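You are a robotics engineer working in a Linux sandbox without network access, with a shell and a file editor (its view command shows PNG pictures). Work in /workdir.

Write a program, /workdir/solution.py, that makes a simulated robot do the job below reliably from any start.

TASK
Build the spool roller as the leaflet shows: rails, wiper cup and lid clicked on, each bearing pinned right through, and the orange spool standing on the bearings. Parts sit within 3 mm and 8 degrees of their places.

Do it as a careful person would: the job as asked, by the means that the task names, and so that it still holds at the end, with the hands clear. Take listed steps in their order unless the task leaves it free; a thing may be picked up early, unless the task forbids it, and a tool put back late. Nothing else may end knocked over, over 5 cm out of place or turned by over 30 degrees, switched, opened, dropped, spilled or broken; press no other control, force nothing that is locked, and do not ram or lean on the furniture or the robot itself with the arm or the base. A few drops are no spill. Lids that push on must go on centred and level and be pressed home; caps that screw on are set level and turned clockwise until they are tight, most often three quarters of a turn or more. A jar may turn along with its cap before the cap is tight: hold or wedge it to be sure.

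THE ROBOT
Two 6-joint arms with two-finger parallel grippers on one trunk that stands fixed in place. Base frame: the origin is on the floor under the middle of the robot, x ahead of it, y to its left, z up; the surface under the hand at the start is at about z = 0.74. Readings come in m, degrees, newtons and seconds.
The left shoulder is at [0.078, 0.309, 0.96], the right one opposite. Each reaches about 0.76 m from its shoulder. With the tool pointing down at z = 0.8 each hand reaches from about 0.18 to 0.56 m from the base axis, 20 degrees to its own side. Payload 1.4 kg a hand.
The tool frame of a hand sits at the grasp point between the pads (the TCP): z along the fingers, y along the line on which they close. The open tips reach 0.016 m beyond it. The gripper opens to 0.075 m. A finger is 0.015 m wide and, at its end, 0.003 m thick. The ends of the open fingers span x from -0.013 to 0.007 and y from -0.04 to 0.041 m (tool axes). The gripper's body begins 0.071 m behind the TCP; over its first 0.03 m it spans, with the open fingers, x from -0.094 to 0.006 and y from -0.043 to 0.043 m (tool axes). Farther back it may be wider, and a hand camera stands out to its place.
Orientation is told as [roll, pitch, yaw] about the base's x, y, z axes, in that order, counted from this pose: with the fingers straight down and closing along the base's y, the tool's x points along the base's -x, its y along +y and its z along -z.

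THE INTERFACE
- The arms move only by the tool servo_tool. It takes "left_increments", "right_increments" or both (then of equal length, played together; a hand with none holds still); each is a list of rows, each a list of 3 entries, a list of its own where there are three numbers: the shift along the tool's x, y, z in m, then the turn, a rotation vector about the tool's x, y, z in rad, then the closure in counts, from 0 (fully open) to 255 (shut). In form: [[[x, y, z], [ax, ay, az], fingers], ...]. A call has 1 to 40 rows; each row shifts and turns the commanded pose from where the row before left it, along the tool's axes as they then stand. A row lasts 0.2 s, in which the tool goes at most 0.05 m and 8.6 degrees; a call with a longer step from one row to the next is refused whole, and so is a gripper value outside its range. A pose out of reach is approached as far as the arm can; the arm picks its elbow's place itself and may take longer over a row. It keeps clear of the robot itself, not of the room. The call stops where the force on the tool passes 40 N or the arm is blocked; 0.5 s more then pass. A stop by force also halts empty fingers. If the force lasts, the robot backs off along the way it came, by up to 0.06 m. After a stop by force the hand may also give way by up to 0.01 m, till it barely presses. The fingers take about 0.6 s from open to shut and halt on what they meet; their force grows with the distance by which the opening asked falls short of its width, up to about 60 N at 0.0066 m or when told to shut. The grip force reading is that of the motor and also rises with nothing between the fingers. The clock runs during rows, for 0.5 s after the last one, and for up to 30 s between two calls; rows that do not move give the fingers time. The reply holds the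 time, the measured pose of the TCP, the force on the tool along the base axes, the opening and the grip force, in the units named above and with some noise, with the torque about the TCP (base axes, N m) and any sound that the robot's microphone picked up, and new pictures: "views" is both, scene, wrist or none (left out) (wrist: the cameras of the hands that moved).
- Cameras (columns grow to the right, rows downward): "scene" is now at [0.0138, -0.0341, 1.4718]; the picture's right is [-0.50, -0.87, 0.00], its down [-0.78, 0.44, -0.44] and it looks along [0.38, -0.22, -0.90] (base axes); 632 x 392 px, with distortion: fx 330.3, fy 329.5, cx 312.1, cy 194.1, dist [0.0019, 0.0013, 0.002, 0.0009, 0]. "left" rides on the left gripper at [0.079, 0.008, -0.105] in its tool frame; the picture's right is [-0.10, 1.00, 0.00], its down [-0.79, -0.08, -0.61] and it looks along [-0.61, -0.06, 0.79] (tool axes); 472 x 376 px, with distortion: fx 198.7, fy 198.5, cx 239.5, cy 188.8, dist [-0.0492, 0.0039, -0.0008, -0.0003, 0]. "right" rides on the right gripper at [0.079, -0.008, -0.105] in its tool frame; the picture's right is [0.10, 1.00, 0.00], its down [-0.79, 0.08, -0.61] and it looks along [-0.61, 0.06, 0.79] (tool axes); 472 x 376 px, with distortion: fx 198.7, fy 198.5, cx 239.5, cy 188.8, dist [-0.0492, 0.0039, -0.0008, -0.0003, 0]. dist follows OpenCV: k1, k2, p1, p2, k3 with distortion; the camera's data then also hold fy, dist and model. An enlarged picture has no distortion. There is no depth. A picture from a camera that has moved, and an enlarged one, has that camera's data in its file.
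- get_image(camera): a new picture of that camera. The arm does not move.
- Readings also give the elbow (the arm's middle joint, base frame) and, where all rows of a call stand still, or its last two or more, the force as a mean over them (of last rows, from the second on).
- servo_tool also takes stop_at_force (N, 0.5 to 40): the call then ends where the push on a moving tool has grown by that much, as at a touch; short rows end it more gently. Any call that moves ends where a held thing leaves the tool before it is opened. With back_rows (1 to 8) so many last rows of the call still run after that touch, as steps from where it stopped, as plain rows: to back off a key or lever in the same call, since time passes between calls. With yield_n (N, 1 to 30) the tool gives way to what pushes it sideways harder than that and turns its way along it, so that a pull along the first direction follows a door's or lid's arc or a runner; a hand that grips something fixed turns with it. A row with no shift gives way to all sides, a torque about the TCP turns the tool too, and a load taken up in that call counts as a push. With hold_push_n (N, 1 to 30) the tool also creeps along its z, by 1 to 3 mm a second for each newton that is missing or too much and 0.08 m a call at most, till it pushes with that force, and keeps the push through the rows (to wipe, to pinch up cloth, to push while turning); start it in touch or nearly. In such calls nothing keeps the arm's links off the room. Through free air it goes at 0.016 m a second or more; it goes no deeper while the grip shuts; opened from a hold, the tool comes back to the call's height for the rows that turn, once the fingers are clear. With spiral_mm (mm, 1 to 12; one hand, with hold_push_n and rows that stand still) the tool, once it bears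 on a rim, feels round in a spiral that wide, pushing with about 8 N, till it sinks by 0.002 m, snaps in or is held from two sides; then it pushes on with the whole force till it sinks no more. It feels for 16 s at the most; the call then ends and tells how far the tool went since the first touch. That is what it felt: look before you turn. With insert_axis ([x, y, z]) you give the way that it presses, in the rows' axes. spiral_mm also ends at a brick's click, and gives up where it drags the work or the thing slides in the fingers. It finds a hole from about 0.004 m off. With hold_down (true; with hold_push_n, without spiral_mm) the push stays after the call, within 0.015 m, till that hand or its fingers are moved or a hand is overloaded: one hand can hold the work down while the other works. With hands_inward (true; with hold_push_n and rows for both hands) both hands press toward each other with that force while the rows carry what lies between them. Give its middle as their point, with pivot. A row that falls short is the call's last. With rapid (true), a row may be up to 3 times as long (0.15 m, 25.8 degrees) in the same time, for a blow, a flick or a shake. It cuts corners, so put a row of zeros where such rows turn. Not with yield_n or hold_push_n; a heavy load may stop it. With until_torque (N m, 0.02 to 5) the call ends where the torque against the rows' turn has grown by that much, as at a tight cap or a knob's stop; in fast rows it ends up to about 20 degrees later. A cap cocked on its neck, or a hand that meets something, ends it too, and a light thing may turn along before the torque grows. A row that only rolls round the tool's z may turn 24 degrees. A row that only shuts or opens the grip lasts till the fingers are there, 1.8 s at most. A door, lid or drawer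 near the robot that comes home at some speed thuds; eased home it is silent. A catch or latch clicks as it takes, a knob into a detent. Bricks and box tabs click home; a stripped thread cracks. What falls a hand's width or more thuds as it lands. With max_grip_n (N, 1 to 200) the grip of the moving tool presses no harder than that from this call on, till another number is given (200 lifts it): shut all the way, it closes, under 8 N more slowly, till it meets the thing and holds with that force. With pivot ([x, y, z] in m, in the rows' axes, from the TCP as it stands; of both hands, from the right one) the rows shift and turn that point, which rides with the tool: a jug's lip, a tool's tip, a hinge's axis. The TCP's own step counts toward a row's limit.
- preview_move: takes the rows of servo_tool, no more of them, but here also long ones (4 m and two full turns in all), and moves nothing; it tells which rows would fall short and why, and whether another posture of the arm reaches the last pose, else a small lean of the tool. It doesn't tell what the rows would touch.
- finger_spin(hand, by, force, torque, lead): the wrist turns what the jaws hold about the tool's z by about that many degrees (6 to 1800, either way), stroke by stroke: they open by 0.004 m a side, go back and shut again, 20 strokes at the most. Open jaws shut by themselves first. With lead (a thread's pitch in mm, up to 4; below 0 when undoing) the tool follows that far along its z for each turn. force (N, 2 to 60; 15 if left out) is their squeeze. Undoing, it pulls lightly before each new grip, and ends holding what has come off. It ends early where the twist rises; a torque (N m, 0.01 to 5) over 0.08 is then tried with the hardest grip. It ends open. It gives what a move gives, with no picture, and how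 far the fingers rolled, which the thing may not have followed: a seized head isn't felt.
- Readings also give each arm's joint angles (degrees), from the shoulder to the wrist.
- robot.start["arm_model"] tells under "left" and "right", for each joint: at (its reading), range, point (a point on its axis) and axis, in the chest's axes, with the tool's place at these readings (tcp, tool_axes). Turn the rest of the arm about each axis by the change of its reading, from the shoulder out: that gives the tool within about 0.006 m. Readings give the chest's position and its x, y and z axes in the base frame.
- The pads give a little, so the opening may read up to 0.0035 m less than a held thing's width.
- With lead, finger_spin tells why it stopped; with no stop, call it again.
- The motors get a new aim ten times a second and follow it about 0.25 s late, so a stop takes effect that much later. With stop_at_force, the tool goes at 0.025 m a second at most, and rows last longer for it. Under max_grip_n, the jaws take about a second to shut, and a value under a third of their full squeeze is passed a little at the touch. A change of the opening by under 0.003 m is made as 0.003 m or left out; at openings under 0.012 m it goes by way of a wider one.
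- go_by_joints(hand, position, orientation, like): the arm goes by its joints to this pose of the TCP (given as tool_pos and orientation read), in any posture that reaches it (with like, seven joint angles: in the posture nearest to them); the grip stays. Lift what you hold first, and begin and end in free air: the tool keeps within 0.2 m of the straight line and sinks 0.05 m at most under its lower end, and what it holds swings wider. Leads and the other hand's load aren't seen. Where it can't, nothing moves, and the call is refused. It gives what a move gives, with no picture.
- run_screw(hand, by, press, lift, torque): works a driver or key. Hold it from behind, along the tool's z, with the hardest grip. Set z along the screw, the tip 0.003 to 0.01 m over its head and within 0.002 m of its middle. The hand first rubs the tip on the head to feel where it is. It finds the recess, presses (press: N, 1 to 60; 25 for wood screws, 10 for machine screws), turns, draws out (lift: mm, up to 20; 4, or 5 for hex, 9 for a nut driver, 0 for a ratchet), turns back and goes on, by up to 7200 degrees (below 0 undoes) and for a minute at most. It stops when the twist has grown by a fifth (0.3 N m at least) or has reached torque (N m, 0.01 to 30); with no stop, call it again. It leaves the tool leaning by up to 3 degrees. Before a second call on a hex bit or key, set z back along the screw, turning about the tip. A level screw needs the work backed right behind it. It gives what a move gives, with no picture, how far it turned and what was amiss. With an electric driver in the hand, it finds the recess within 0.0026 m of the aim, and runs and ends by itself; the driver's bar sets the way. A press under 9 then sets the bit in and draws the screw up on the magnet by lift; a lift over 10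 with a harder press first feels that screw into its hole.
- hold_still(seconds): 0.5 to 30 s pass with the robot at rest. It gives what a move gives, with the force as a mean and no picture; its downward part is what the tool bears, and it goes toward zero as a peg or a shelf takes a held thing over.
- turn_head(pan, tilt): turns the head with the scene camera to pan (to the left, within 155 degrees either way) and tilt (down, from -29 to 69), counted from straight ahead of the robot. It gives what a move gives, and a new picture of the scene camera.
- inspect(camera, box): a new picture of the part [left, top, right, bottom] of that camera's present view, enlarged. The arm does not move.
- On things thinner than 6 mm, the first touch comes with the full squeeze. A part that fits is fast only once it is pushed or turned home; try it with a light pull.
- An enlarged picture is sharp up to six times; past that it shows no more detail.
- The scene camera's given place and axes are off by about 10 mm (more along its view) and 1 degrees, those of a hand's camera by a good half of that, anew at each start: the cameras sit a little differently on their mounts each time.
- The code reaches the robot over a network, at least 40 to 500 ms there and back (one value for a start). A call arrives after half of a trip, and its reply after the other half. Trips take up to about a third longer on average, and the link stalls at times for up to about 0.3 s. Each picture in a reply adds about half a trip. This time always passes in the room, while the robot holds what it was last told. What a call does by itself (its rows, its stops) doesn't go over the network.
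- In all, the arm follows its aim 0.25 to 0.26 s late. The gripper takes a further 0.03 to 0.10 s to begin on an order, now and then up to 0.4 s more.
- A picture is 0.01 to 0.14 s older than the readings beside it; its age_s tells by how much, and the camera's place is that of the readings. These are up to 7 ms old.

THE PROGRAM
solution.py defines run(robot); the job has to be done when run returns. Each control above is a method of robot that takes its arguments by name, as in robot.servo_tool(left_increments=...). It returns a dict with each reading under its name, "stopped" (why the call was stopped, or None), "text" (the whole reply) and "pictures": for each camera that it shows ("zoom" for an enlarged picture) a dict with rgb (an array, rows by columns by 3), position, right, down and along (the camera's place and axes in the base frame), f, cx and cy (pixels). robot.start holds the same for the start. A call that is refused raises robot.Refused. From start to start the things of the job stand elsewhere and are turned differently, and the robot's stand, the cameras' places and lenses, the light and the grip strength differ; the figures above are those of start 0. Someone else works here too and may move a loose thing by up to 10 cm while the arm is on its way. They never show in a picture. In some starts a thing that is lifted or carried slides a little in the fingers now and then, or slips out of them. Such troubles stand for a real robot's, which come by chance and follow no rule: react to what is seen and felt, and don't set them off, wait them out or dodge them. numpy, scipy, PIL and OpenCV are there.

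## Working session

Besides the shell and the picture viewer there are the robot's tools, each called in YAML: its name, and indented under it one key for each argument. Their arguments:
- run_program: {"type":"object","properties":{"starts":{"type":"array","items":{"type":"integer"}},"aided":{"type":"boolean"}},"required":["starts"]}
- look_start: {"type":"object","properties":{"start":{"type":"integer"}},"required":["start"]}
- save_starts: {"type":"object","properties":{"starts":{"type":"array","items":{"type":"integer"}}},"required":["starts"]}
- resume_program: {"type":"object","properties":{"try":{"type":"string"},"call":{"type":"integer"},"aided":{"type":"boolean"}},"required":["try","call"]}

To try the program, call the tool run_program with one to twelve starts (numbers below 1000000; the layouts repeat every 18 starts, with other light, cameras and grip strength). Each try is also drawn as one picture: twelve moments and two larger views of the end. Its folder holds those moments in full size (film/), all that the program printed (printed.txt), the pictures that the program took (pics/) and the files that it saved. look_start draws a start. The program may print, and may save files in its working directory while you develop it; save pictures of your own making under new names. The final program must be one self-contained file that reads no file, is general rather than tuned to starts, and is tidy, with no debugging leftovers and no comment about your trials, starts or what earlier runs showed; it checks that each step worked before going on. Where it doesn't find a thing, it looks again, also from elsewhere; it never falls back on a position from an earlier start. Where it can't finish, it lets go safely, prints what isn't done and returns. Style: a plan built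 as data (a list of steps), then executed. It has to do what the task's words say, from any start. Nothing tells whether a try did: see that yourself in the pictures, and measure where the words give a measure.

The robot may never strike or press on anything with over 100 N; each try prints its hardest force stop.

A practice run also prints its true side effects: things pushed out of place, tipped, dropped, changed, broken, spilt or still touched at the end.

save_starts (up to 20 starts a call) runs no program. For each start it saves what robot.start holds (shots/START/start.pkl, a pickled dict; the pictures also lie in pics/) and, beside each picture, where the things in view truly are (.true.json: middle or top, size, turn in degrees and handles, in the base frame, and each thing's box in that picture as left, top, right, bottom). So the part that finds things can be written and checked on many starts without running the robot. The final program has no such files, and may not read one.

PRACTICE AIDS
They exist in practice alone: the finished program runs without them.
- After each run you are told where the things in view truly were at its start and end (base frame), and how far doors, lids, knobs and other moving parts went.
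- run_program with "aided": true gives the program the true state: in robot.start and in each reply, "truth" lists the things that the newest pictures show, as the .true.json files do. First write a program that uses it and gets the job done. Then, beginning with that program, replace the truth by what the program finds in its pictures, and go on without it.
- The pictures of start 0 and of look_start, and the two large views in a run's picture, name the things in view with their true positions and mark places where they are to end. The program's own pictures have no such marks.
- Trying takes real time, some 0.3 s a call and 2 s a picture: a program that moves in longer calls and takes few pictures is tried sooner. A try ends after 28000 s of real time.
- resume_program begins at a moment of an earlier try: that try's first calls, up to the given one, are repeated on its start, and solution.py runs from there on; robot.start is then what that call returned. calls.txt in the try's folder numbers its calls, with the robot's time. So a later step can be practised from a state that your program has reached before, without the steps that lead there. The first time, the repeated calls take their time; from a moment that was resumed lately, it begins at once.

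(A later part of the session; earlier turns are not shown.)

```bash
cd /workdir && cat src/p7_job.py
```

```text
# ---------------------------------------------------------------- the job

WIDE, CLOSE = 1.3, 2.4      # enlargements of the hand cameras' pictures
SEEN = 0.42                 # the least share of the edges that have to be found of the work or of a held part
RECOGNISED = 0.58           # the same for a single part that may well not be there
ATTEMPTS = 8


class Bench:
    """What is known of the things on the bench."""

    def __init__(self):
        self.origin = self.bounds = self.base = None
        self.fixtures, self.holders, self.loose = [], [], []
        self.built = {}         # for each filled seat, its part's pose in the base plate's frame
        self.pending = None     # the filled seat whose part is not yet known to be home
        self.mirages = []       # points where a part seemed to be, but a hand did not find it or could not get at it

    def seated(self, seat):
        return seat.kind.shape, self.base @ self.built[seat]

    def assembly(self, but=None):
        if self.base is None:
            return []
        return [(BASE.shape, self.base), *(self.seated(seat) for seat in self.built if seat is not but)]

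    def bodies(self, but=None, holders=True):
        loose = [part.body for part in self.loose if part is not but]
        return self.assembly(but) + loose + self.fixtures + self.holders * holders

    def where(self, seat):
        return apply(self.base, seat.pose[:3, 3])

    def way_in(self, seat):
        return self.base[:3, :3] @ seat.way_in

    def offset(self, seat):
        """The mm by which a part is off its seat, in the base plate's frame."""
        return (self.built[seat] - seat.pose)[:3, 3] / MM

    def stands_out(self, seat):
        return max(0.0, -self.offset(seat) @ seat.way_in)

    def set_offset(self, seat, offset):
        self.built[seat] = pose(self.built[seat][:3, :3], seat.pose[:3, 3] + offset * MM)

    def take_off(self, seat):
        self.pending = None
        return Part(seat.kind, self.base @ self.built.pop(seat))

    def refit_base(self, view, others, point, millimetres, degrees):
        """Follows the base plate, which is free to slide on the mat."""
        others = others + ([self.seated(self.pending)] if self.pending else [])
        found = fit(view, self.assembly(self.pending), others, pose(p=point),
                    spread((millimetres, millimetres, 0.01), (0.01, 0.01, degrees)))
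        if found.match > SEEN:
            self.base = found.change @ self.base
        return found.match > SEEN

    def find_base(self, view):
        """Looks for the base plate where it was last seen, and then all round there."""
        last = self.base
        for x, y in sorted(product(range(-105, 106, 35), repeat=2), key=lambda xy: np.hypot(*xy)):
            self.base = shift(x, y) @ last
            if self.refit_base(view, [], self.base[:3, 3], 14, 8):
                return True
        self.base = last
        return False

    def search(self, view, wanted, hiding, patience):
        """Takes in the wanted parts that the view shows, and strikes them off the list. It passes over
        the points where a part has been sought in vain more often than it has patience for."""
        bounds = self.bounds + [(-0.025, -0.1), (0.03, 0.15)]
        ruled_out = [p for p in self.mirages if sum(np.linalg.norm(p - q) < 14 * MM for q in self.mirages) > patience]
        for find in find_parts(view, wanted, self.bodies(holders=False) + hiding, bounds, ruled_out):
            log("  found", find.part.kind.name, find.part.middle / MM, "%.2f" % find.score, "z", find.part.pose[:3, 2])  #D
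            wanted.remove(find.part.kind)
            self.holders += [holder for holder in find.holders
                             if not any(is_near(holder[1], T, 10, 360) for _, T in self.holders)]
            if find.part.kind is BASE:
                self.base = find.part.pose
            else:
                self.loose.append(find.part)


class Job:
    def __init__(self, robot):
        self.robot, self.bench = robot, Bench()
        self.arms = [Arm(robot, side) for side in SIDES]
        self.carry = None               # the carry whose part is in a hand
        self.fitter = self.arms[0]      # the arm that was last at the work

    # ---- getting about

    def other(self, arm):
        return self.arms[arm is self.arms[0]]

    def load(self, arm):
        """What an arm holds, in its tool's frame; a soft part is as narrow as the fingers leave it."""
        carry = self.carry
        if carry is None or carry.arm is not arm:
            return []
        squashed = np.diag([1, np.clip((arm.gap + 1.4) / carry.grip.width, 0.5, 1), 1, 1])
        return [(carry.part.kind.shape, squashed @ carry.grip.hold)]

    def in_the_way(self, arm):
        """What rides in front of a hand's camera."""
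        return [arm.hand(), *((shape, arm.pose @ hold) for shape, hold in self.load(arm))]

    def check_grip(self):
        if self.carry and self.carry.arm.gap < 0.45 * self.carry.grip.width:
            lost, self.carry = self.carry, None
            lost.arm.burden = 0
            raise Trouble(f"the {lost.part.kind.name} has left the fingers")

    def travel(self, arm, T):
        for _ in range(2):
            arm.get_in_step()
            bodies = self.bench.bodies() + [self.other(arm).hand(True)]
            done = arm.follow(way_through_air(arm, T, self.load(arm), bodies))
            self.check_grip()
            if done:
                return
        if not is_near(arm.pose, T, 20, 8):
            raise Trouble("the arm was stopped on its way")

    def park(self, arm):
        T = pose(p=(0.26, 0.45 * SIDES[arm.side], TABLE + 0.22)) @ FINGERS_DOWN
        if not is_near(arm.pose, T, 30, 10):
            self.travel(arm, T)

    def stand_clear(self):
        """Parks both arms, with empty fingers opened so that they hide little from their camera."""
        for arm in self.arms:
            self.park(arm)
            if not self.load(arm):
                arm.set_fingers(WIDE_OPEN)

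    def close_in(self, arm, choose, stand_off, measure):
        """Stands off from a chosen pose and measures there, until the choice stays the same."""
        last = None
        for _ in range(4):
            T = choose()[1]
            if T is None:
                raise Cramped("the hand has no room")
            if last is not None and is_near(last, T, 7, 11):
                return T
            self.travel(arm, stand_off(T))
            measure()
            last = T
        raise Trouble("the pictures do not agree")

    def reach_in(self, arm, T, point, tolerance):
        """Brings the open fingers round a part, and draws them back if they meet something."""
        halts = [T @ shift(z=-back) for back in (30, 16) if not is_near(arm.pose, T, back - 5, 360)]
        if not (all(arm.settle(halt, point, 1.8, 2) for halt in halts) and arm.settle(T, point, tolerance, 4)):
            arm.move(T @ shift(z=-BACK_OFF))
            raise Trouble("the fingers have met something")

    # ---- looking

    def look(self, arm, point, zoom=WIDE):
        view = arm.look(point, zoom)
        arm.take_bearings(view, self.bench.origin, self.bench.bodies())
        return view

    def head_view(self, pan):
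        bench = self.bench
        overview, view = bench_view(self.robot, pan)
        first = not bench.fixtures
        T = locate_on_mat(view, np.zeros(2) if first else bench.origin, 0.04 if first else 0.015)
        if T is None:
            return None
        if first:
            bench.origin = (view.eye - T[:3, 3])[:2]
            T = moved(T, np.r_[bench.origin, 0])
        overview.T = view.T = T
        keep_head(view)  #D
        if first:
            bench.bounds = mat_bounds(view)
            bench.fixtures.append(find_leaflet(overview, bench.bounds))
        return view

    def survey(self):
        """Finds the base plate and the parts that are still to be fitted: with the head's camera, and
        then with the hands' cameras if something is missing. Gives the kinds that stay missing."""
        bench, based = self.bench, False
        self.stand_clear()
        wanted = [BASE] * (bench.base is None) + [seat.kind for seat in PLAN if seat not in bench.built]
        if self.carry:
            wanted.remove(self.carry.part.kind)
        bench.loose = []
        for pan in (0, 20, -20):
            view = self.head_view(pan)
            if view is not None and (based or bench.base is None or bench.find_base(view)):
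                bench.search(view, wanted, [], 0)
                based = bench.base is not None
            if based and not wanted:
                break
        if not based:
            raise Trouble("the base plate is not to be seen")
        for arm in self.arms:
            if not arm.sightings:
                self.calibrate(arm)
        for arm in self.arms:
            for x, y in ((-120, 40), (40, 40), (-90, 170), (60, 170)):
                if wanted:
                    target = apply(bench.base, np.array((x, y * SIDES[arm.side], 0)) * MM)
                    self.travel(arm, vantage(arm, target, 150 + 50 * (SPOOL in wanted), (15, 0, 0), bench.bodies()))
                    bench.search(self.look(arm, target, 1.2), wanted, self.in_the_way(arm), 1)
            self.park(arm)
        return wanted

    def calibrate(self, arm):
        """Learns where the hand's camera sits and how the arm's readings err."""
        mounted = False
        for height, turned in ((160, (10, 0, 10)), (120, (8, -10, -35)), (110, (25, 10, 45))):
            self.travel(arm, vantage(arm, self.bench.base[:3, 3], height, turned, self.bench.bodies()))
            mounted = mounted or arm.find_fingers()
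            if mounted:
                view = self.look(arm, apply(arm.pose, 0.11 * EZ))
                fit(view, self.bench.assembly(), [arm.hand()], self.bench.base, spread((3, 3, 0.01), (0.01, 0.01, 1)))  #D
        self.park(arm)
        if not arm.sightings:
            raise Trouble(f"the {arm.side} hand's camera cannot read the mat")

    def look_at_work(self, arm, point, zoom=WIDE):
        view = self.look(arm, point, zoom)
        if self.load(arm):
            self.check_load(view)
        if not self.bench.refit_base(view, self.in_the_way(arm), point, 3, 2):
            raise Trouble("the work is not where it was")
        return view

    def measure_load(self, view, sunk=6):
        """Measures how far the held part has slid and swung between the pads; tells whether that worked."""
        carry, arm, kind = self.carry, self.carry.arm, self.carry.part.kind
        if kind.mirrors:
            return True
        down = unit(-arm.pose[2, :3] * (1, 0, 1))
        pads = shift(z=8) @ pose(np.c_[np.cross(EY, down), EY, down])
        frame = arm.pose @ pads
        hand, (_, held) = self.in_the_way(arm)
        turns = (0.4, 3, 1.5 if kind is PIN else 0.4)
        firm, slid = (fit_part(view, kind, held, [hand], frame, spread(slides, turns))
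                      for slides in ((1.5, 0.3, 1.5), (6, 0.3, sunk)))
        found = slid if slid.match > firm.match + 0.08 else firm
        if found.match > SEEN:
            slide = untwist(inv(frame) @ found.change @ frame) * (1, 0, 1, 0, 1, kind is PIN)
            carry.grip = replace(carry.grip, hold=pads @ twist(slide) @ inv(pads) @ carry.grip.hold)
        return found.match > SEEN

    def check_load(self, view):
        if not self.measure_load(view):
            raise Trouble(f"the {self.carry.part.kind.name} sits badly in the fingers")

    def find_socket(self):
        """Shows the underside of the held part to the other hand, and notes how its socket is turned."""
        carry, holder, viewer = self.carry, self.carry.arm, self.other(self.carry.arm)
        spot = np.array((max(self.bench.bounds[0, 0] + 0.08, 0.34), 0, TABLE))
        shown, looking = meeting(holder, viewer, carry.grip.hold, spot, self.bench.bodies())
        viewer.set_fingers(WIDE_OPEN)
        self.travel(holder, shown)
        self.travel(viewer, looking)
        held = holder.pose @ carry.grip.hold
        view = viewer.look(held[:3, 3], 4.5)
        self.park(viewer)
        hand, part = self.in_the_way(holder)
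        seen = fit(view, [part], [hand], held, spread((5, 5, 7), (1, 1, 0.01))).change @ held
        socket, poses = socket_shape(), seen @ turn(EZ, range(0, 90, 2))
        tangents = socket.tangents @ np.swapaxes(poses[:, :3, :3], 1, 2)
        support = edge_support(view, apply(poses, socket.points), tangents, 3)
        seen = poses[support.argmax()]
        found = fit(view, [(socket, seen)], [], seen, spread((0.4, 0.4, 0.01), (0.01, 0.01, 4)))
        if found.match < SEEN:
            raise Trouble("the socket is not to be seen")
        R = (inv(held) @ found.change @ seen)[:2, :2]
        key = np.degrees(np.arctan2(R[1, 0] - R[0, 1], R[0, 0] + R[1, 1]))
        log("  key %.1f" % key, "support %.2f" % support.max())  #D
        carry.grip = replace(carry.grip, hold=carry.grip.hold @ turn(EZ, (key + 45) % 90 - 45))

    def fit_loose(self, arm, part, frame, doubt):
        view = self.look(arm, part.middle, WIDE if part.kind.size > 0.1 else 1.8)
        near = [body for body in self.bench.bodies(part) if np.linalg.norm(body[1][:3, 3] - part.middle) < 0.13]
        return fit_part(view, part.kind, part.pose, near + [arm.hand()], frame, doubt)

    def measure_seat(self, arm, seat):
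        """The mm by which a picture shows a part off its seat, or None if it does not show it there."""
        bench = self.bench
        middle = apply(bench.seated(seat)[1], seat.kind.centre)
        distance = np.linalg.norm((arm.pose @ arm.mount)[:3, 3] - middle)
        view = self.look_at_work(arm, middle, max(WIDE, distance / (0.135 if seat.kind.size > 0.1 else 0.1)))
        T = bench.seated(seat)[1]
        found = fit_part(view, seat.kind, T, bench.assembly(seat) + [arm.hand()], pose(bench.base[:3, :3], middle),
                         spread((1.5, 4.5 if seat.pinched else 1.5, 1.5), 2))
        offset = (inv(bench.base) @ found.change @ T - seat.pose)[:3, 3] / MM
        log("  seated?", seat.name, "match %.2f" % found.match, offset)  #D
        deeper = max(0, offset @ seat.way_in)
        return offset - seat.way_in * deeper if found.match > RECOGNISED and deeper < max(2, seat.play) else None

    def check_seat(self, arm, seat):
        """Measures a part on its seat from where the hand is, and from elsewhere if it seems amiss."""
        bench, offsets = self.bench, []
        near = np.linalg.norm(arm.pose[:3, 3] - bench.where(seat)) < 0.12
        for turned in [None] * int(near) + [(15, 0, 0), (20, 0, 50), (20, 0, -40)]:
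            if turned:
                self.travel(arm, vantage(arm, bench.where(seat), 110, turned, bench.bodies()))
            offset = self.measure_seat(arm, seat)
            if offset is not None:
                offsets.append(offset)
                if seat.pinched or np.linalg.norm(offset) < seat.play:
< truncated lines 312-334 >
...esh(self, seat):
        """Surveys the bench. A part that is not found there may have fallen onto its seat, or onto other things."""
        bench = self.bench
        if seat.kind in self.survey() and not self.carry and seat not in bench.built:
            bench.built[seat], bench.pending = seat.pose, seat
            bench.set_offset(seat, -seat.way_in * seat.let_go * seat.pinched)
            with suppress(Trouble):
                self.check_seat(self.fitter, seat)
            if seat not in bench.built:
                self.look_for_stray(seat.kind)

    # ---- taking and leaving

    def plan(self, seat):
        """The next carry towards a seat: straight there if that is easy, or else by way of a stop."""
        bench, arms = self.bench, self.arms
        parts = [part for part in bench.loose if part.kind is seat.kind]
        parts, best = [part for part in parts if part.stray] or parts, None
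        for stops, leans, too_dear in ((0, [0], 0), (6, [0], 7), (3, [0, seat.kind.rights, -seat.kind.rights], 20)):
            for part in parts if best is None or best.cost > too_dear else []:
                bodies = bench.bodies(part)
                spots = free_spots(arms, part, bench.bounds, bodies)[:stops]
                best = cheapest_carry([best, plan_carry(arms, part, seat, bench.base, bodies, spots, leans)])
        if best is None:
            bench.mirages += [part.middle for part in parts]
            raise Trouble(f"no {seat.kind.name} " + ("can be reached" if parts else "is to be seen"))
        log("  plan", best.arm.side, "cost %.1f" % best.cost, best.part.middle / MM, "stop", None if best.stop is None else best.stop[:3, 3] / MM)  #D
        return best

    def pick(self, carry):
        arm, part, g, kind = carry.arm, carry.part, carry.grip, carry.part.kind
        others = self.bench.bodies(part)

        def measure():
            doubt = spread(1.5, 4) if part.stray else spread((3, 3, 0.4), (kind.wobble, kind.wobble, 4))
            found = self.fit_loose(arm, part, pose(p=part.middle), doubt)
            log("  pick look", kind.name, "match %.2f" % found.match, (apply(found.change, part.middle) - part.middle) / MM)  #D
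            if found.match < RECOGNISED:
                self.bench.mirages.append(part.middle)
                raise Trouble(f"the {kind.name} is not where it was")
            part.pose = found.change @ part.pose

        self.park(self.other(arm))
        arm.set_fingers(g.width + 2 * SLACK)
        T = self.close_in(arm, lambda: best_pick(arm, kind, part.pose, g, others, kind.rolls),
                          lambda T: T @ shift(z=-LOOK_BACK), measure)
        self.reach_in(arm, T, T[:3, 3], 1.0)
        hold = moved(g.hold, apply(inv(arm.pose), T[:3, 3]) * (1, 0, 1))
        arm.set_fingers(0, kind.squeeze)
        log("  gripped gap %.1f" % arm.gap, "tilt %.0f" % angle(T[:3, 2], -EZ))  #D
        if not -3 - 5 * (kind.squeeze < 30) < arm.gap - g.width < 1.5:
            self.let_go(arm, max(g.width, arm.gap), part)
            raise Trouble(f"the fingers did not get the {kind.name}")
        self.bench.loose.remove(part)
        self.carry, carry.grip, arm.burden = carry, replace(g, hold=hold), kind.weight
        self.lift()

    def lift(self):
        """Lifts the part that was just taken, and puts it back if it has slid far in the fingers."""
        carry, arm, hold = self.carry, self.carry.arm, self.carry.grip.hold
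        arm.move(moved(arm.pose, LIFT * MM * EZ))
        self.check_grip()
        self.measure_load(arm.look(apply(arm.pose @ hold, carry.part.kind.centre), WIDE), LIFT / 2)
        log("  lifted", carry.part.kind.name, (carry.grip.hold - hold)[:3, 3] / MM)  #D
        if not is_near(carry.grip.hold, hold, 10, 360):
            self.lower_and_let_go()
            raise Trouble(f"the {carry.part.kind.name} has slid in the fingers")

    def let_go(self, arm, width, thing):
        """Opens the fingers round a loose part or a seat's part, and draws the hand back."""
        self.carry, arm.burden = None, 0
        arm.set_fingers(widest_opening(arm.pose, width, self.bench.bodies(thing)), arm.squeeze)
        arm.is_free()
        arm.move(arm.pose @ shift(z=-BACK_OFF), 0.5)

    def lower_and_let_go(self):
        """Lowers the held part straight down until it rests on something, and leaves it there."""
        carry, arm = self.carry, self.carry.arm
        height = apply(arm.pose @ carry.grip.hold, carry.part.kind.shape.skin)[:, 2].min() - TABLE
        for T in moved(arm.pose, -np.outer(np.arange(0, height + 4 * MM, 4 * MM), EZ)):
            if not arm.move(T):
                break
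        self.let_go(arm, carry.grip.width, None)

    def set_down(self):
        """Leaves the held part at its carry's stop, or else at the handiest free spot or where it came from."""
        carry, arm, part, kind = self.carry, self.carry.arm, self.carry.part, self.carry.part.kind
        bodies, stop = self.bench.bodies(), carry.stop
        if stop is None or best_pick(arm, kind, stop, carry.grip, bodies)[1] is None:
            stop = min([part.pose, *stopping_places(kind, free_spots([arm], part, self.bench.bounds, bodies))],
                       key=lambda place: best_pick(arm, kind, place, carry.grip, bodies)[0] + 5 * (place is part.pose))
        middle = apply(stop, kind.centre)
        self.park(self.other(arm))
        T = self.close_in(arm, lambda: best_pick(arm, kind, stop, carry.grip, bodies),
                          lambda T: moved(T, LIFT * MM * EZ), lambda: self.measure_load(self.look(arm, middle)))
        arm.settle(moved(T, 5 * MM * EZ), middle, 2, 2)
        arm.press(T, -(1.2 + kind.weight) * EZ, middle, 3)
        self.check_grip()
        part.pose, part.stray = moved(T @ carry.grip.hold, arm.miss(T, middle) * (MM, MM, 0)), stop is part.pose
        log("  set down", kind.name, arm.miss(T, middle))  #D
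        self.bench.loose.append(part)
        self.let_go(arm, carry.grip.width, part)
        if carry.topples:
            self.survey()

    # ---- fitting

    def line_up(self, seat):
        """Brings the held part to the mouth of its seat; gives the tool's pose for the part being home."""
        bench, carry, arm = self.bench, self.carry, self.carry.arm
        T = self.close_in(arm, lambda: best_fitting(arm, seat, bench.base, carry.grip, bench.bodies()),
                          lambda T: moved(T, seat.stand_off(bench.base)),
                          lambda: self.look_at_work(arm, bench.where(seat)))
        place, point = T @ carry.grip.hold, bench.where(seat)
        arm.settle(moved(T, -bench.way_in(seat) * (seat.travel + 4) * MM), point, 1.5, 2)
        self.check_grip()
        view = arm.look(point, 1.5 if seat.kind.size > 0.1 else CLOSE)
        self.check_load(view)
        found = fit(view, bench.assembly(), self.in_the_way(arm), pose(p=point), spread((1, 1, 0.8), (0.2, 0.2, 0.3)))
        if found.match < SEEN:
            raise Trouble("the work is not where it was")
        arm.correct(view, found.change)
        return place @ inv(carry.grip.hold)

    def insert(self, seat, T):
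        """Feeds the held part in, and presses it until it snaps if it has to; tells whether it got there."""
        arm, point, way = self.carry.arm, self.bench.where(seat), self.bench.way_in(seat)
        goal, clicks = 3 if seat.clicks else seat.let_go + 1.2, arm.clicks + 1
        done = arm.feed(T, point, way, seat.travel - seat.lead, goal, seat.slack, 4 * seat.keyed)
        self.check_grip()
        if done and seat.clicks:
            done = arm.click(T, point, way, clicks) or -arm.miss(T, point) @ way < seat.play
        elif done:
            arm.press(arm.pose, 0.6 * way - arm.burden * EZ, point, 2)
        log("  insert", seat.name, done, "left %.1f" % (-arm.miss(T, point) @ way), "clicks", arm.clicks)  #D
        if not done:
            arm.move(moved(T, -way * (seat.travel + 8) * MM), 0.5)
        return done

    def fit_on(self, seat):
        carry, bench = self.carry, self.bench
        arm = self.fitter = carry.arm
        self.park(self.other(arm))
        if seat.keyed:
            self.find_socket()
        for _ in range(3):
            T = self.line_up(seat)
            if self.insert(seat, T):
                break
        else:
            raise Trouble(f"the {seat.kind.name} does not go in")
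        bench.built[seat], bench.pending = inv(bench.base) @ T @ carry.grip.hold, seat
        if seat.pinched:
            bench.set_offset(seat, seat.way_in * (arm.miss(T, bench.where(seat)) @ bench.way_in(seat)))
        self.let_go(arm, carry.grip.width, seat)

    def pinch(self, seat, attempt):
        """Drives a started pin home between the fingertips, so that nothing pushes the rail over. The hand
        follows the outer finger, and the squeeze is eased before the pin's head meets the rail."""
        bench, home, squeeze = self.bench, RAIL_WIDTH + PIN_HEAD, min(6 + 6 * attempt, 18)

        def choose(arm):
            return best_pinch(arm, seat, bench.base, bench.stands_out(seat), 1.2 * attempt, bench.bodies(seat))

        def measure():
            offset = self.measure_seat(arm, seat)
            if offset is not None:
                bench.set_offset(seat, offset)

        arm = self.fitter = min(self.arms, key=lambda arm: choose(arm)[0] + (arm is not self.fitter))
        log("  pinch with", arm.side, [round(choose(a)[0], 1) for a in self.arms])  #D
        self.park(self.other(arm))
        arm.set_fingers(home + bench.stands_out(seat) + 10, squeeze)
        T = self.close_in(arm, lambda: choose(arm), lambda T: T @ shift(z=-18), measure)
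        out = bench.stands_out(seat)
        if arm.gap < home + out + 7:
            arm.set_fingers(home + out + 10, squeeze)
        self.reach_in(arm, T, bench.where(seat), (2, 2, 0.9))
        lefts = np.linspace(out, 0, int(out / 4) + 2)
        for left, step in zip(lefts, np.diff(lefts, prepend=out)):
            following = -0.6 * step * bench.way_in(seat) - 0.5 * arm.miss(T, bench.where(seat)) * EZ
            arm.set_fingers(home + left - 1, squeeze if left > 2.5 else squeeze / 2, following * MM)
            log("   pinch gap %.1f" % arm.gap, arm.miss(T, bench.where(seat)))  #D
        arm.set_fingers(0, squeeze / 2)
        log("  pinched", seat.name, "gap %.1f" % arm.gap, "clicks", arm.clicks)  #D
        bench.set_offset(seat, -seat.way_in * max(arm.gap - home, 0))
        self.let_go(arm, max(arm.gap, home), seat)

    def press_again(self, seat):
        """Takes hold of a part where it sits on the work, if a hand can, and presses it until it snaps."""
        bench, point, others = self.bench, self.bench.where(seat), self.bench.bodies(seat)
        options = [(*best_fitting(arm, seat, bench.base, g, others), arm, g)
                   for arm in self.arms for g in seat.kind.grips if g.for_fitting]
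        _, T, arm, g = min(options, key=lambda option: option[0])
        log("  press again", seat.name, T is not None)  #D
        if T is None:
            return
        self.park(self.other(arm))
        arm.set_fingers(widest_opening(T, g.width, others))
        T = self.close_in(arm, lambda: best_fitting(arm, seat, bench.base, g, bench.bodies(seat)),
                          lambda T: T @ shift(z=-BACK_OFF), lambda: self.look_at_work(arm, point))
        self.reach_in(arm, T, point, 1.0)
        arm.set_fingers(0, seat.kind.squeeze)
        arm.click(T, point, bench.way_in(seat), arm.clicks + 1)
        self.let_go(arm, g.width, seat)

    def secure(self, seat):
        """Drives the part that was left on a seat further until a picture shows it home, and presses on
        again what was not heard to snap in, or was heard to pop off. Tells whether the seat is done."""
        bench = self.bench
        for attempt in range(4):
            if seat.pinched:
                self.pinch(seat, attempt)
            elif attempt:
                self.press_again(seat)
            self.check_seat(self.fitter, seat)
            if np.linalg.norm(bench.offset(seat)) < seat.play:
                break
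            if not (seat.pinched or seat.clicks):
                bench.loose.append(bench.take_off(seat))
                return False
        else:
            raise Trouble(f"the {seat.kind.name} does not go home")
        bench.set_offset(seat, 0 * EZ)
        clicked = [other for other in bench.built if other.clicks]
        for other in sorted(clicked, key=lambda other: np.linalg.norm(bench.where(other) - bench.where(seat)))[:2]:
            if sum(arm.clicks for arm in self.arms) < seat.clicks:
                self.press_again(other)
        if sum(arm.clicks for arm in self.arms) < seat.clicks:
            print(f"{seat.name}: a part there may not be clicked on")
            log("TROUBLE unclicked", seat.name)  #D
        bench.pending = None
        return True

    # ---- the steps

    def advance(self, seat):
        """Takes the next action towards filling a seat; tells whether it is filled."""
        if seat in self.bench.built:
            return self.secure(seat)
        if self.carry is None:
            with suppress(Cramped):
                self.pick(self.plan(seat))
        elif self.carry.stop is not None or self.carry.mishaps > 1 or self.carry.part.stray:
            self.set_down()
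        else:
            self.fit_on(seat)
        return False

    def do(self, seat):
        """Carries out one step of the plan, looking about afresh after each mishap."""
        self.bench.mirages = []
        for arm in self.arms:
            arm.clicks = 0
        for attempt in range(ATTEMPTS):
            checkpoint(self, seat.name)  #D
            try:
                if attempt or self.bench.base is None:
                    self.look_afresh(seat)
                if any(self.advance(seat) for _ in range(10)):
                    return True
            except (Trouble, self.robot.Refused) as trouble:
                print(f"{seat.name}: {trouble}")
                log("TROUBLE", seat.name, trouble)  #D
                if self.carry:
                    self.carry.mishaps += 1
        return False

    def finish(self):
        """Leaves nothing in the fingers, and the hands clear of the bench."""
        for way_out in (self.set_down, self.set_down, self.lower_and_let_go):
            with suppress(Trouble, self.robot.Refused):
                if self.carry:
                    way_out()
        for arm in self.arms:
            with suppress(Trouble, self.robot.Refused):
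                self.park(arm)


def run(robot):
    robot = Counted(robot)  #D
    job = Job(robot)
    steps = list(PLAN)
    while steps and job.do(steps[0]):
        steps.pop(0)
    job.finish()
    print("Not done: " + ", ".join(seat.name for seat in steps) if steps else "The spool roller is built.")
    log("END", len(steps), "left; t", DBG["t"], "calls", DBG["calls"], "cpu %.0f" % time.process_time(), "strains", np.percentile(DBG["strains"], (50, 90, 99, 100)))  #D
```

```bash
cd /workdir && sed -n 305,345p src/p7_job.py
```

```text
        for turned in [None] * int(near) + [(15, 0, 0), (20, 0, 50), (20, 0, -40)]:
            if turned:
                self.travel(arm, vantage(arm, bench.where(seat), 110, turned, bench.bodies()))
            offset = self.measure_seat(arm, seat)
            if offset is not None:
                offsets.append(offset)
                if seat.pinched or np.linalg.norm(offset) < seat.play:
                    break
        if not offsets:
            bench.take_off(seat)
            raise Trouble(f"the {seat.kind.name} is not on its seat")
        bench.set_offset(seat, min(offsets, key=np.linalg.norm))

    def look_for_stray(self, kind):
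        """The head's camera suggests how a fallen part may lie, and a hand's camera checks that from close by."""
        self.stand_clear()
        bench, view, confirmed = self.bench, self.head_view(0), []
        for find in find_strays(view, kind, bench.bodies(holders=False), bench.holders, bench.bounds) if view else []:
            part = find.part
            arm = min(self.arms, key=lambda arm: np.linalg.norm(arm.chain.origin - part.middle))
            self.park(self.other(arm))
            self.travel(arm, vantage(arm, part.middle, 100, (15, 0, 0), bench.bodies() + [part.body]))
            found = self.fit_loose(arm, part, view.facing(part.middle), spread((1.5, 1.5, 5), 8))
            log("  stray look", kind.name, "score %.2f match %.2f" % (find.score, found.match), (apply(found.change, part.middle) - bench.base[:3, 3]) / MM, (found.change @ part.pose)[:3, 2])  #D
            if found.match > RECOGNISED:
                confirmed.append((find.score + found.match, replace(part, pose=found.change @ part.pose)))
        if confirmed:
            bench.loose.append(max(confirmed, key=lambda option: option[0])[1])

    def look_afresh(self, seat):
        """Surveys the bench. A part that is not found there may have fallen onto its seat, or onto other things."""
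        bench = self.bench
        if seat.kind in self.survey() and not self.carry and seat not in bench.built:
            bench.built[seat], bench.pending = seat.pose, seat
            bench.set_offset(seat, -seat.way_in * seat.let_go * seat.pinched)
            with suppress(Trouble):
                self.check_seat(self.fitter, seat)
            if seat not in bench.built:
                self.look_for_stray(seat.kind)

    # ---- taking and leaving
```

```bash
cd /workdir && cat src/p5_survey.py
```

```text
# ---------------------------------------------------------------- finding the parts

def largest_patch(mask):
    labels, count = ndimage.label(mask)
    return labels == np.bincount(labels[mask], minlength=2).argmax() if count else mask


def mat_bounds(view):
    """The mat's least and greatest x and y."""
    patch = largest_patch(ndimage.binary_opening(view.mat, iterations=int(view.f / 300) + 1))
    if patch.sum() < 500:
        raise Trouble("the mat is not in view")
    points = view.ground(np.argwhere(patch)[:, ::-1])[:, :2]
    return np.percentile(points, (0.5, 99.5), axis=0)


def bench_view(robot, pan):
    """The head camera's whole picture, and a sharp one of the mat, pieced together from enlarged ones."""
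    whole = robot.turn_head(pan=pan, tilt=55)["pictures"]["scene"]
    overview = View(whole)
    xs, ys = (mat_bounds(overview) + [(-0.07, -0.1), (0.01, 0.17)]).T
    corners = overview.pixels(np.array(list(product(xs, ys, (TABLE, TABLE + 0.06)))))
    low, high = corners.min(0).clip(0), np.minimum(corners.max(0), overview.size)
    zoom = min(6, 1250 / overview.f)
    tile = overview.size / zoom
    size, centre = tuple(((high - low) * zoom).astype(int)), (overview.centre - low) * zoom
    rgb = np.zeros(size[::-1] + (3,), np.uint8)
    counts = np.ceil((high - low) / (tile - 8)).astype(int)
    for corner in product(*map(np.linspace, low - 4, high + 4 - tile, counts)):
        corner = np.clip(corner, 0, overview.size - tile)
        piece = robot.inspect(camera="scene", box=[*corner.tolist(), *(corner + tile).tolist()])["pictures"]["zoom"]
        (left, top), (right, bottom) = corner.astype(int), (corner + tile).astype(int)
        gain = whole["rgb"][top:bottom, left:right].mean((0, 1)) / piece["rgb"].mean((0, 1))
        scale = overview.f * zoom / piece["f"]
        placing = np.c_[scale * np.eye(2), centre - scale * np.array([piece["cx"], piece["cy"]])]
        cv2.warpAffine((piece["rgb"] * gain).clip(0, 255).astype(np.uint8), placing, size, rgb,
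                       cv2.INTER_LINEAR, cv2.BORDER_TRANSPARENT)
    return overview, View(dict(whole, rgb=rgb, f=overview.f * zoom, cx=centre[0], cy=centre[1]), overview.cast)


def find_leaflet(view, bounds):
    guess = pose(p=(bounds[1, 0], bounds[:, 1].mean(), TABLE))
    shape = leaflet_shape()
    fits = [fit(view, [(shape, T)], [], T, spread((20, 30, 0.1), (0.1, 0.1, 6)))
            for T in (guess @ shift(y=y) for y in (-120, -40, 40, 120))]
    best = int(np.argmax([f.match for f in fits]))
    log("  leaflet", [round(f.match, 2) for f in fits])  #D
    return shape, fits[best].change @ guess @ shift(y=(-120, -40, 40, 120)[best])


def filled(view, hulls, corner, size):
    """The pixels that convex hulls cover in a window of the view."""
    mask = np.zeros(tuple(size)[::-1], np.uint8)
    for hull in hulls:
        pixels = (view.pixels(hull) - corner).clip(-5000, 5000)
        cv2.fillConvexPoly(mask, cv2.convexHull(np.round(4 * pixels).astype(np.int32)), 1, shift=2)
    return mask


def silhouette(view, bodies):
    return filled(view, [apply(T, hull) for shape, T in bodies for hull in shape.hulls], (0, 0), view.size)


def stamp(view, mask, kind, T, lit_above):
    """How well a kind's silhouette fits the mask near a pose, and the pose where it fits best."""
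    middle = apply(T, kind.centre)
    scale = view.f / np.linalg.norm(middle - view.eye)
    hulls = [points[points[:, 2] > TABLE + lit_above * MM] for points in (apply(T, h) for h in kind.shape.hulls)]
    outline = view.pixels(np.vstack(hulls))
    corner = np.floor(outline.min(0) - 4 * MM * scale).astype(int)
    size = np.ceil(outline.max(0) + 4 * MM * scale).astype(int) - corner
    reach = int(0.4 * kind.size * scale)
    window = cv2.warpAffine(mask, np.c_[np.eye(2), reach - corner], tuple((size + 2 * reach).tolist()))
    scores = cv2.matchTemplate(window, filled(view, hulls, corner, size), cv2.TM_CCOEFF_NORMED)
    _, score, _, where = cv2.minMaxLoc(scores)
    return score, moved(T, view.ground(view.pixels(middle) + where - reach, middle[2] - TABLE) - middle)


def fit_part(view, kind, T, others, frame, doubt):
    """Fits a part near the pose T; a fit that does not lie on the part's colour is no match."""
    found = fit(view, [(kind.shape, T)], others, frame, doubt)
    T = found.change @ T
    points = apply(T, kind.shape.skin)
    points = points[view.shows(points)]
    for shape, place in [(kind.shape, T), *others]:
        points = points[~shape.hides(apply(inv(place), points), apply(inv(place), view.eye), -0.15 * MM)]
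    if not len(points):
        return replace(found, match=0.0)
    pixels = view.pixels(points)
    mask = view.masks["grey"] | view.masks["red"] if kind.colour == "pale" else view.masks[kind.colour]
    share = sample(mask.astype(np.float32), 0.75 * pixels + 0.25 * pixels.mean(0)).mean()
    log("   colour %.2f" % share)  #D
    return found if share > 0.3 else replace(found, match=0.0)


def drawing(view, bodies):
    """The pixels on the edges of bodies."""
    mask = np.zeros(view.size[::-1], np.uint8)
    mask[tuple(np.round(view.pixels(visible_edges(view, bodies, [], 1)[0])).astype(int).T[::-1])] = 1
    return mask


def edge_strength(view):
    return (np.sqrt(view.tensor(1)[..., ::2].sum(2)) - 0.12).clip(0, 0.3)


def explained(view, body):
    """The share of the picture's edges within a body's silhouette that are the body's own."""
    inside = cv2.erode(silhouette(view, [body]), np.ones((3, 3))) > 0
    strength = edge_strength(view)[inside]
    return (strength @ cv2.dilate(drawing(view, [body]), np.ones((4, 4)))[inside] + 1) / (strength.sum() + 1)


@dataclass
class Find:
    score: float
    part: Part
    holders: list


def examine(view, masks, kind, pixel, others):
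    """The ways in which the patch around a pixel could be a part of the given kind."""
    finds = []
    for rest in kind.rests:
        resting = kind.resting(rest)
        foot = view.ground(pixel, apply(resting, kind.centre)[2]) * (1, 1, 0) + TABLE * EZ
        score, T = max((stamp(view, masks[kind.colour], kind, moved(turn(EZ, yaw) @ resting, foot), rest.lit_above)
                        for yaw in rest.yaws), key=lambda found: found[0])
        holders = [(rest.holder, T @ inv(resting))] if rest.holder else []
        around = silhouette(view, holders) > silhouette(view, [(kind.shape, T)])
        if score > 0.4 and masks["dark"][around].sum() >= 0.25 * around.sum():
            finds.append(Find(score - 0.15 * (not rest.steady), Part(kind, T), holders))
            if holders:
                break
    finds = [find for find in finds if find.score > max(f.score for f in finds) - 0.2]
    for find in finds:
        found = fit(view, [find.part.body], others + find.holders, pose(p=find.part.middle),
                    spread((2.5, 2.5, 0.2), (0.2, 0.2, 6)), seeds=2)
        find.part.pose = found.change @ find.part.pose
        log("    ", kind.name, find.part.middle / MM, "stamp %.2f match %.2f expl %.2f" % (find.score, found.match, explained(view, find.part.body) if found.count >= 20 else 0))  #D
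        find.holders = [(shape, found.change @ T) for shape, T in find.holders]
        find.score = (find.score + 2 * found.match + explained(view, find.part.body)) / 4 if found.count >= 20 else 0
    return finds


def find_parts(view, wanted, known, bounds, ruled_out):
    """Finds as many as it can of the wanted kinds within the bounds, apart from the known bodies and
    from the points that are ruled out."""
    wanted, known, masks, finds = list(wanted), list(known), dict(view.masks), []
    scale = view.f / (view.eye[2] - TABLE) / 1.3
    brush = cv2.getStructuringElement(cv2.MORPH_ELLIPSE, (2 * round(1.3 * MM * scale) + 1,) * 2)
    for group in ([BASE], [RAIL], [SPOOL], [CUP, LID], [PLUG], [PIN, BEARING]):
        colour = group[0].colour
        while any(kind in wanted for kind in group):
            unclaimed = masks[colour] > cv2.dilate(silhouette(view, known), brush)
            masks[colour] = cv2.morphologyEx(unclaimed.astype(np.uint8), cv2.MORPH_OPEN, brush)
            _, _, sizes, pixels = cv2.connectedComponentsWithStats(masks[colour])
            readings = []
            for area, pixel in zip(sizes[1:, 4], pixels[1:]):
                point = view.ground(pixel, 10 * MM)
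                breadth = np.sqrt(area) * np.linalg.norm(point - view.eye) / view.f
                if ((bounds[0] < point[:2]) & (point[:2] < bounds[1])).all():
                    options = [find for kind in group if kind in wanted and 0.2 < breadth / kind.size < 1.6
                               for find in examine(view, masks, kind, pixel, known)]
                    readings += sorted(options, key=lambda find: -find.score)[:1]
            before = len(finds)
            for find in sorted(readings, key=lambda find: -find.score):
                taken = ruled_out + [other.part.middle for other in finds]
                apart = all(np.linalg.norm(find.part.middle - point) > 14 * MM for point in taken)
                free = clearance(apply(find.part.pose, find.part.kind.shape.skin), known) > -3 * MM
                if find.score > 0.55 and find.part.kind in wanted and apart and free:
                    wanted.remove(find.part.kind)
                    known.append(find.part.body)
                    finds.append(find)
            if len(finds) == before:
                break
    return finds


# ---------------------------------------------------------------- finding a part that has fallen onto other things

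def strange_pixels(view, kind, known):
    """The pixels on and beside a kind's colour that no known body accounts for."""
    brush = cv2.getStructuringElement(cv2.MORPH_ELLIPSE, (2 * round(MM * view.f / (view.eye[2] - TABLE)) + 1,) * 2)
    unlike = [other.shape for other in KINDS if other.colour != kind.colour or other is BASE]
    plain = cv2.dilate(silhouette(view, [body for body in known if body[0] not in unlike]), brush, iterations=3)
    own = view.masks[kind.colour]
    if kind.colour == "pale":
        plain |= cv2.dilate(drawing(view, known), brush, iterations=2)
        own = own | view.masks["red"]
    return cv2.dilate(cv2.morphologyEx(own.astype(np.uint8), cv2.MORPH_OPEN, brush), brush, iterations=2) > plain


def sunk(view, kind, T, bodies):
    """The pose moved along the line of sight, to where the part comes down on the table or on the bodies."""
    middle, skin = apply(T, kind.centre), apply(T, kind.shape.skin)
    ways = [view.ground(view.pixels(middle), height * MM) - middle for height in range(100, 0, -1)]
    return moved(T, next((way for way in ways if clearance(skin + way, bodies) < -MM), ways[-1]))


def stray_poses(view, strange, kind, middle, bodies):
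    """Poses, turned anyhow, in which a part near a point would account for the strange pixels' edges."""
    step, scale = kind.size / 20, view.f / np.linalg.norm(middle - view.eye)
    offsets = step * np.array(list(product(range(-9, 10), repeat=2))) @ view.T[:3, :2].T
    sigma, narrowed = max(1, round(0.6 * step * scale)), copy(view)
    narrowed.tensors = {sigma: view.tensor(sigma) * strange[..., None]}
    around = np.linalg.norm(view.all_pixels - view.pixels(middle), axis=2) < 0.75 * kind.size * scale
    strength, guesses = edge_strength(view) * strange * around, []
    DBG['strange'] = strength  #D
    for yaw, tilt in [(0, 0), (0, 180), *product(range(0, 360, 18), range(18, 180, 18))]:
        T = moved(turn(EZ, yaw) @ turn(EX, tilt) @ pose(p=-kind.centre), middle)
        points, tangents = visible_edges(view, [(kind.shape, T)], [], 2 * sigma)
        support = edge_support(narrowed, points + offsets[:, None], tangents, sigma) * len(points) ** 0.5
        guesses.append((support.max(), moved(T, offsets[support.argmax()])))
    for _, T in sorted(guesses, key=lambda guess: -guess[0])[:16]:
        T = sunk(view, kind, T, bodies)
        found = fit_part(view, kind, T, bodies, view.facing(apply(T, kind.centre)), spread((step / MM, step / MM, 0.01), 9))
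        T = sunk(view, kind, found.change @ T, bodies)
        covered = cv2.dilate(drawing(view, [(kind.shape, T)]), np.ones((5, 5)))
        log("     stray", kind.name, apply(T, kind.centre) / MM, T[:3, 2], "%.2f %.2f score %.2f" % (_, found.match, found.match * (strength * covered).sum() / (strength.sum() + 1)))  #D
        yield Find(found.match * (strength * covered).sum() / (strength.sum() + 1), Part(kind, T, stray=True), [])


def find_strays(view, kind, known, holders, bounds):
    """The likeliest few ways in which a part may lie anywhere within the bounds, apart from the known bodies."""
    strange, points = strange_pixels(view, kind, known), view.ground(view.all_pixels, 20 * MM)
    within = ((bounds[0] < points[..., :2]) & (points[..., :2] < bounds[1])).all(2)
    density = blur(strange * within * edge_strength(view), 0.25 * kind.size * view.f / (view.eye[2] - TABLE))
    peaks = (density == ndimage.maximum_filter(density, 15)) & (density > 0.2 * density.max())
    finds = [find for middle in points[peaks][np.argsort(-density[peaks])[:3]]
             for find in stray_poses(view, strange, kind, middle, known + holders) if find.score > 0.3]
    distinct = []
    for find in sorted(finds, key=lambda find: -find.score):
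        if not any(is_near(other.part.pose, T, 4, 15) for other in distinct for T in find.part.pose @ kind.symmetries):
            distinct.append(find)
    return distinct[:5]
```

```bash
cd /workdir && grep -nE "DROP |TROUBLE|stray look|seated\?|  plan|found |TRUTH" runs/041_start356/log.txt | tail -60 | cut -c1-200; cat dev/x_drop.py
```

```text
550:TRUTH ball bearing [-13.48   9.64  38.04] yaw 0.0 tilt 90
551:TRUTH ball bearing [71.52  8.64 38.04] yaw 0.0 tilt 90
552:TRUTH ball bearing [ 72.52 -31.36  38.04] yaw 0.0 tilt 90
553:TRUTH ball bearing [-12.48 -31.36  38.04] yaw 180.0 tilt 90
611:  found spool [ 437.89 -187.92  815.95] 0.78 z [ 0. -1. -0.]
612:  found lid [317.77 -70.61 752.  ] 0.88 z [-0.  0.  1.]
613:  found cup [272.14 169.95 754.  ] 0.82 z [0. 0. 1.]
614:  found plug [326.86 142.38 752.5 ] 0.70 z [-0. -0.  1.]
615:  found pin [346.3  271.92 758.99] 0.79 z [ 0. -1. -0.]
616:  found pin [394.52 272.   758.99] 0.77 z [ 0. -1. -0.]
617:  found pin [442.49 271.98 758.99] 0.76 z [-0.01 -1.   -0.  ]
618:  found pin [490.41 272.07 758.99] 0.74 z [ 0.01 -1.   -0.  ]
649:  found bearing [348.65 204.16 755.  ] 0.58 z [1. 0. 0.]
652:  plan left cost 0.5 [348.65 204.16 755.  ] stop None
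660:TROUBLE near right bearing the bearing is not where it was
665:TRUTH ball bearing [-13.38   9.41  38.04] yaw 0.0 tilt 90
666:TRUTH ball bearing [71.62  8.41 38.04] yaw 0.0 tilt 90
667:TRUTH ball bearing [ 72.62 -31.59  38.04] yaw 0.0 tilt 90
668:TRUTH ball bearing [-12.38 -31.59  38.04] yaw 180.0 tilt 90
726:  found spool [ 437.89 -187.93  815.95] 0.79 z [ 0. -1. -0.]
727:  found lid [317.74 -70.56 752.  ] 0.87 z [-0.  0.  1.]
728:  found cup [272.16 169.94 754.  ] 0.81 z [ 0. -0.  1.]
729:  found plug [326.85 142.33 752.49] 0.72 z [-0. -0.  1.]
730:  found pin [346.36 271.88 758.99] 0.79 z [-0. -1.  0.]
731:  found pin [394.5  271.99 758.99] 0.77 z [ 0. -1.  0.]
732:  found pin [442.48 272.08 758.99] 0.76 z [-0.01 -1.    0.  ]
733:  found pin [490.36 272.08 758.99] 0.73 z [ 0.01 -1.   -0.  ]
764:  found bearing [343.93 213.83 755.  ] 0.57 z [ 0.16  0.99 -0.  ]
767:  plan left cost 0.2 [343.93 213.83 755.  ] stop None
780:TROUBLE near right bearing the fingers did not get the bearing
785:TRUTH ball bearing [-13.43   9.42  38.04] yaw 0.0 tilt 90
786:TRUTH ball bearing [71.57  8.42 38.04] yaw 0.0 tilt 90
787:TRUTH ball bearing [ 72.57 -31.58  38.04] yaw 0.0 tilt 90
788:TRUTH ball bearing [-12.43 -31.58  38.04] yaw 180.0 tilt 90
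846:  found spool [ 437.89 -187.94  815.95] 0.78 z [-0. -1. -0.]
847:  found lid [317.77 -70.53 752.  ] 0.87 z [-0.  0.  1.]
848:  found cup [272.11 169.95 754.  ] 0.81 z [ 0. -0.  1.]
849:  found plug [326.87 142.4  752.49] 0.72 z [ 0. -0.  1.]
850:  found pin [346.28 271.88 758.99] 0.79 z [ 0. -1. -0.]
851:  found pin [394.51 272.01 758.99] 0.78 z [ 0. -1. -0.]
852:  found pin [442.47 272.04 758.99] 0.76 z [ 0.01 -1.    0.  ]
853:  found pin [490.32 271.97 758.99] 0.73 z [ 0.01 -1.   -0.  ]
884:  found bearing [346.09 213.77 755.  ] 0.58 z [ 0.02  1.   -0.  ]
887:  plan left cost 0.2 [346.09 213.77 755.  ] stop None
902:TROUBLE near right bearing the fingers did not get the bearing
907:TRUTH ball bearing [-13.46   9.41  38.04] yaw 0.0 tilt 90
908:TRUTH ball bearing [71.54  8.41 38.04] yaw 0.0 tilt 90
909:TRUTH ball bearing [ 72.54 -31.59  38.04] yaw 0.0 tilt 90
910:TRUTH ball bearing [-12.46 -31.59  38.04] yaw 180.0 tilt 90
968:  found spool [ 437.96 -187.94  815.94] 0.79 z [ 0. -1. -0.]
969:  found lid [317.75 -70.6  752.  ] 0.87 z [-0.  0.  1.]
970:  found cup [272.16 169.9  754.  ] 0.81 z [0. 0. 1.]
971:  found plug [326.88 142.42 752.49] 0.73 z [-0. -0.  1.]
972:  found pin [394.49 271.99 758.99] 0.77 z [-0. -1.  0.]
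973:  found pin [346.25 271.89 758.99] 0.77 z [-0. -1. -0.]
974:  found pin [442.53 272.09 758.99] 0.77 z [ 0.01 -1.   -0.  ]
975:  found pin [490.26 271.99 758.99] 0.73 z [-0. -1.  0.]
1006:  found bearing [345.28 213.81 755.  ] 0.58 z [ 0.17  0.99 -0.  ]
1009:  plan left cost 0.2 [345.28 213.81 755.  ] stop None
1025:TROUBLE near right bearing the fingers did not get the bearing

# ---- experiment: the fingers open at random moments
ATTEMPTS = 5
X = dict(job=None, rng=None, drops={}, stage=None)
def slip(arm, why):
    job = X['job']; X['drops'].pop(DBG['tag'])
    T = arm.pose @ job.carry.grip.hold
    log('DROP', DBG['tag'], why, 'from', (apply(T, job.carry.part.kind.centre) - job.bench.base[:3, 3]) / MM, 't', DBG['t'])
    arm.set_fingers(min(arm.gap + 12, 75), arm.squeeze); arm.play([arm.aim] * 3); arm.set_fingers(0, arm.squeeze)
    r = job.robot.get_image(camera='scene')
    log('   gap after', arm.gap)
_init, _lift, _follow, _line_up, _head = Job.__init__, Job.lift, Arm.follow, Job.line_up, Job.head_view
def init(self, robot):
    _init(self, robot); X['job'] = self
    rng = X['rng'] = np.random.default_rng(int(robot.start['pictures']['scene']['rgb'].sum()))
    for seat in PLAN:
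        if rng.random() < SHARE.get(seat.kind.name, 0): X['drops'][seat.name] = rng.choice(['lift', 'travel', 'standoff', 'mouth'], p=STAGES)
    log('DROPS', X['drops'])
def lift(self):
    if X['drops'].get(DBG['tag']) == 'lift':
        arm = self.carry.arm; arm.move(moved(arm.pose, X['rng'].uniform(10, 30) * MM * EZ)); slip(arm, 'lift')
    _lift(self)
def follow(self, way, pace=1.0):
    job = X['job']; stage = X['drops'].get(DBG['tag'])
    if job.carry and job.carry.arm is self and stage == 'travel' and len(way) > 8:
        k = X['rng'].integers(1, len(way) - 1); _follow(self, way[:k], pace); slip(self, 'travel %d/%d' % (k, len(way))); way = way[k:]
    return _follow(self, way, pace)
_look = Job.look_at_work
def look_at_work(self, arm, point, zoom=WIDE):
    if self.carry and X['drops'].get(DBG['tag']) == 'standoff':
        slip(arm, 'standoff'); self.check_grip()
    return _look(self, arm, point, zoom)
def line_up(self, seat):
    T = _line_up(self, seat)
    if X['drops'].get(DBG['tag']) == 'mouth':
        slip(self.carry.arm, 'mouth'); self.check_grip()
    return T
def head_view(self, pan):
    view = _head(self, pan)
    if pan == 0 and self.bench.base is not None:
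        name = DBG['tag'].split()[-1]
        for t in self.robot.get_image(camera='scene').get('truth') or []:
            if name in t['name']: log('TRUTH', t['name'], (np.array(t['centre']) - self.bench.base[:3, 3]) / MM, 'yaw', t.get('yaw'), 'tilt', t.get('tilt'))
    return view
Job.__init__, Job.lift, Arm.follow, Job.line_up, Job.head_view, Job.look_at_work = init, lift, follow, line_up, head_view, look_at_work
SHARE = dict(rail=.25, bearing=.15, pin=.25, cup=.5, plug=.4, lid=.6, spool=.5); STAGES = [.15, .7, .1, .05]
```

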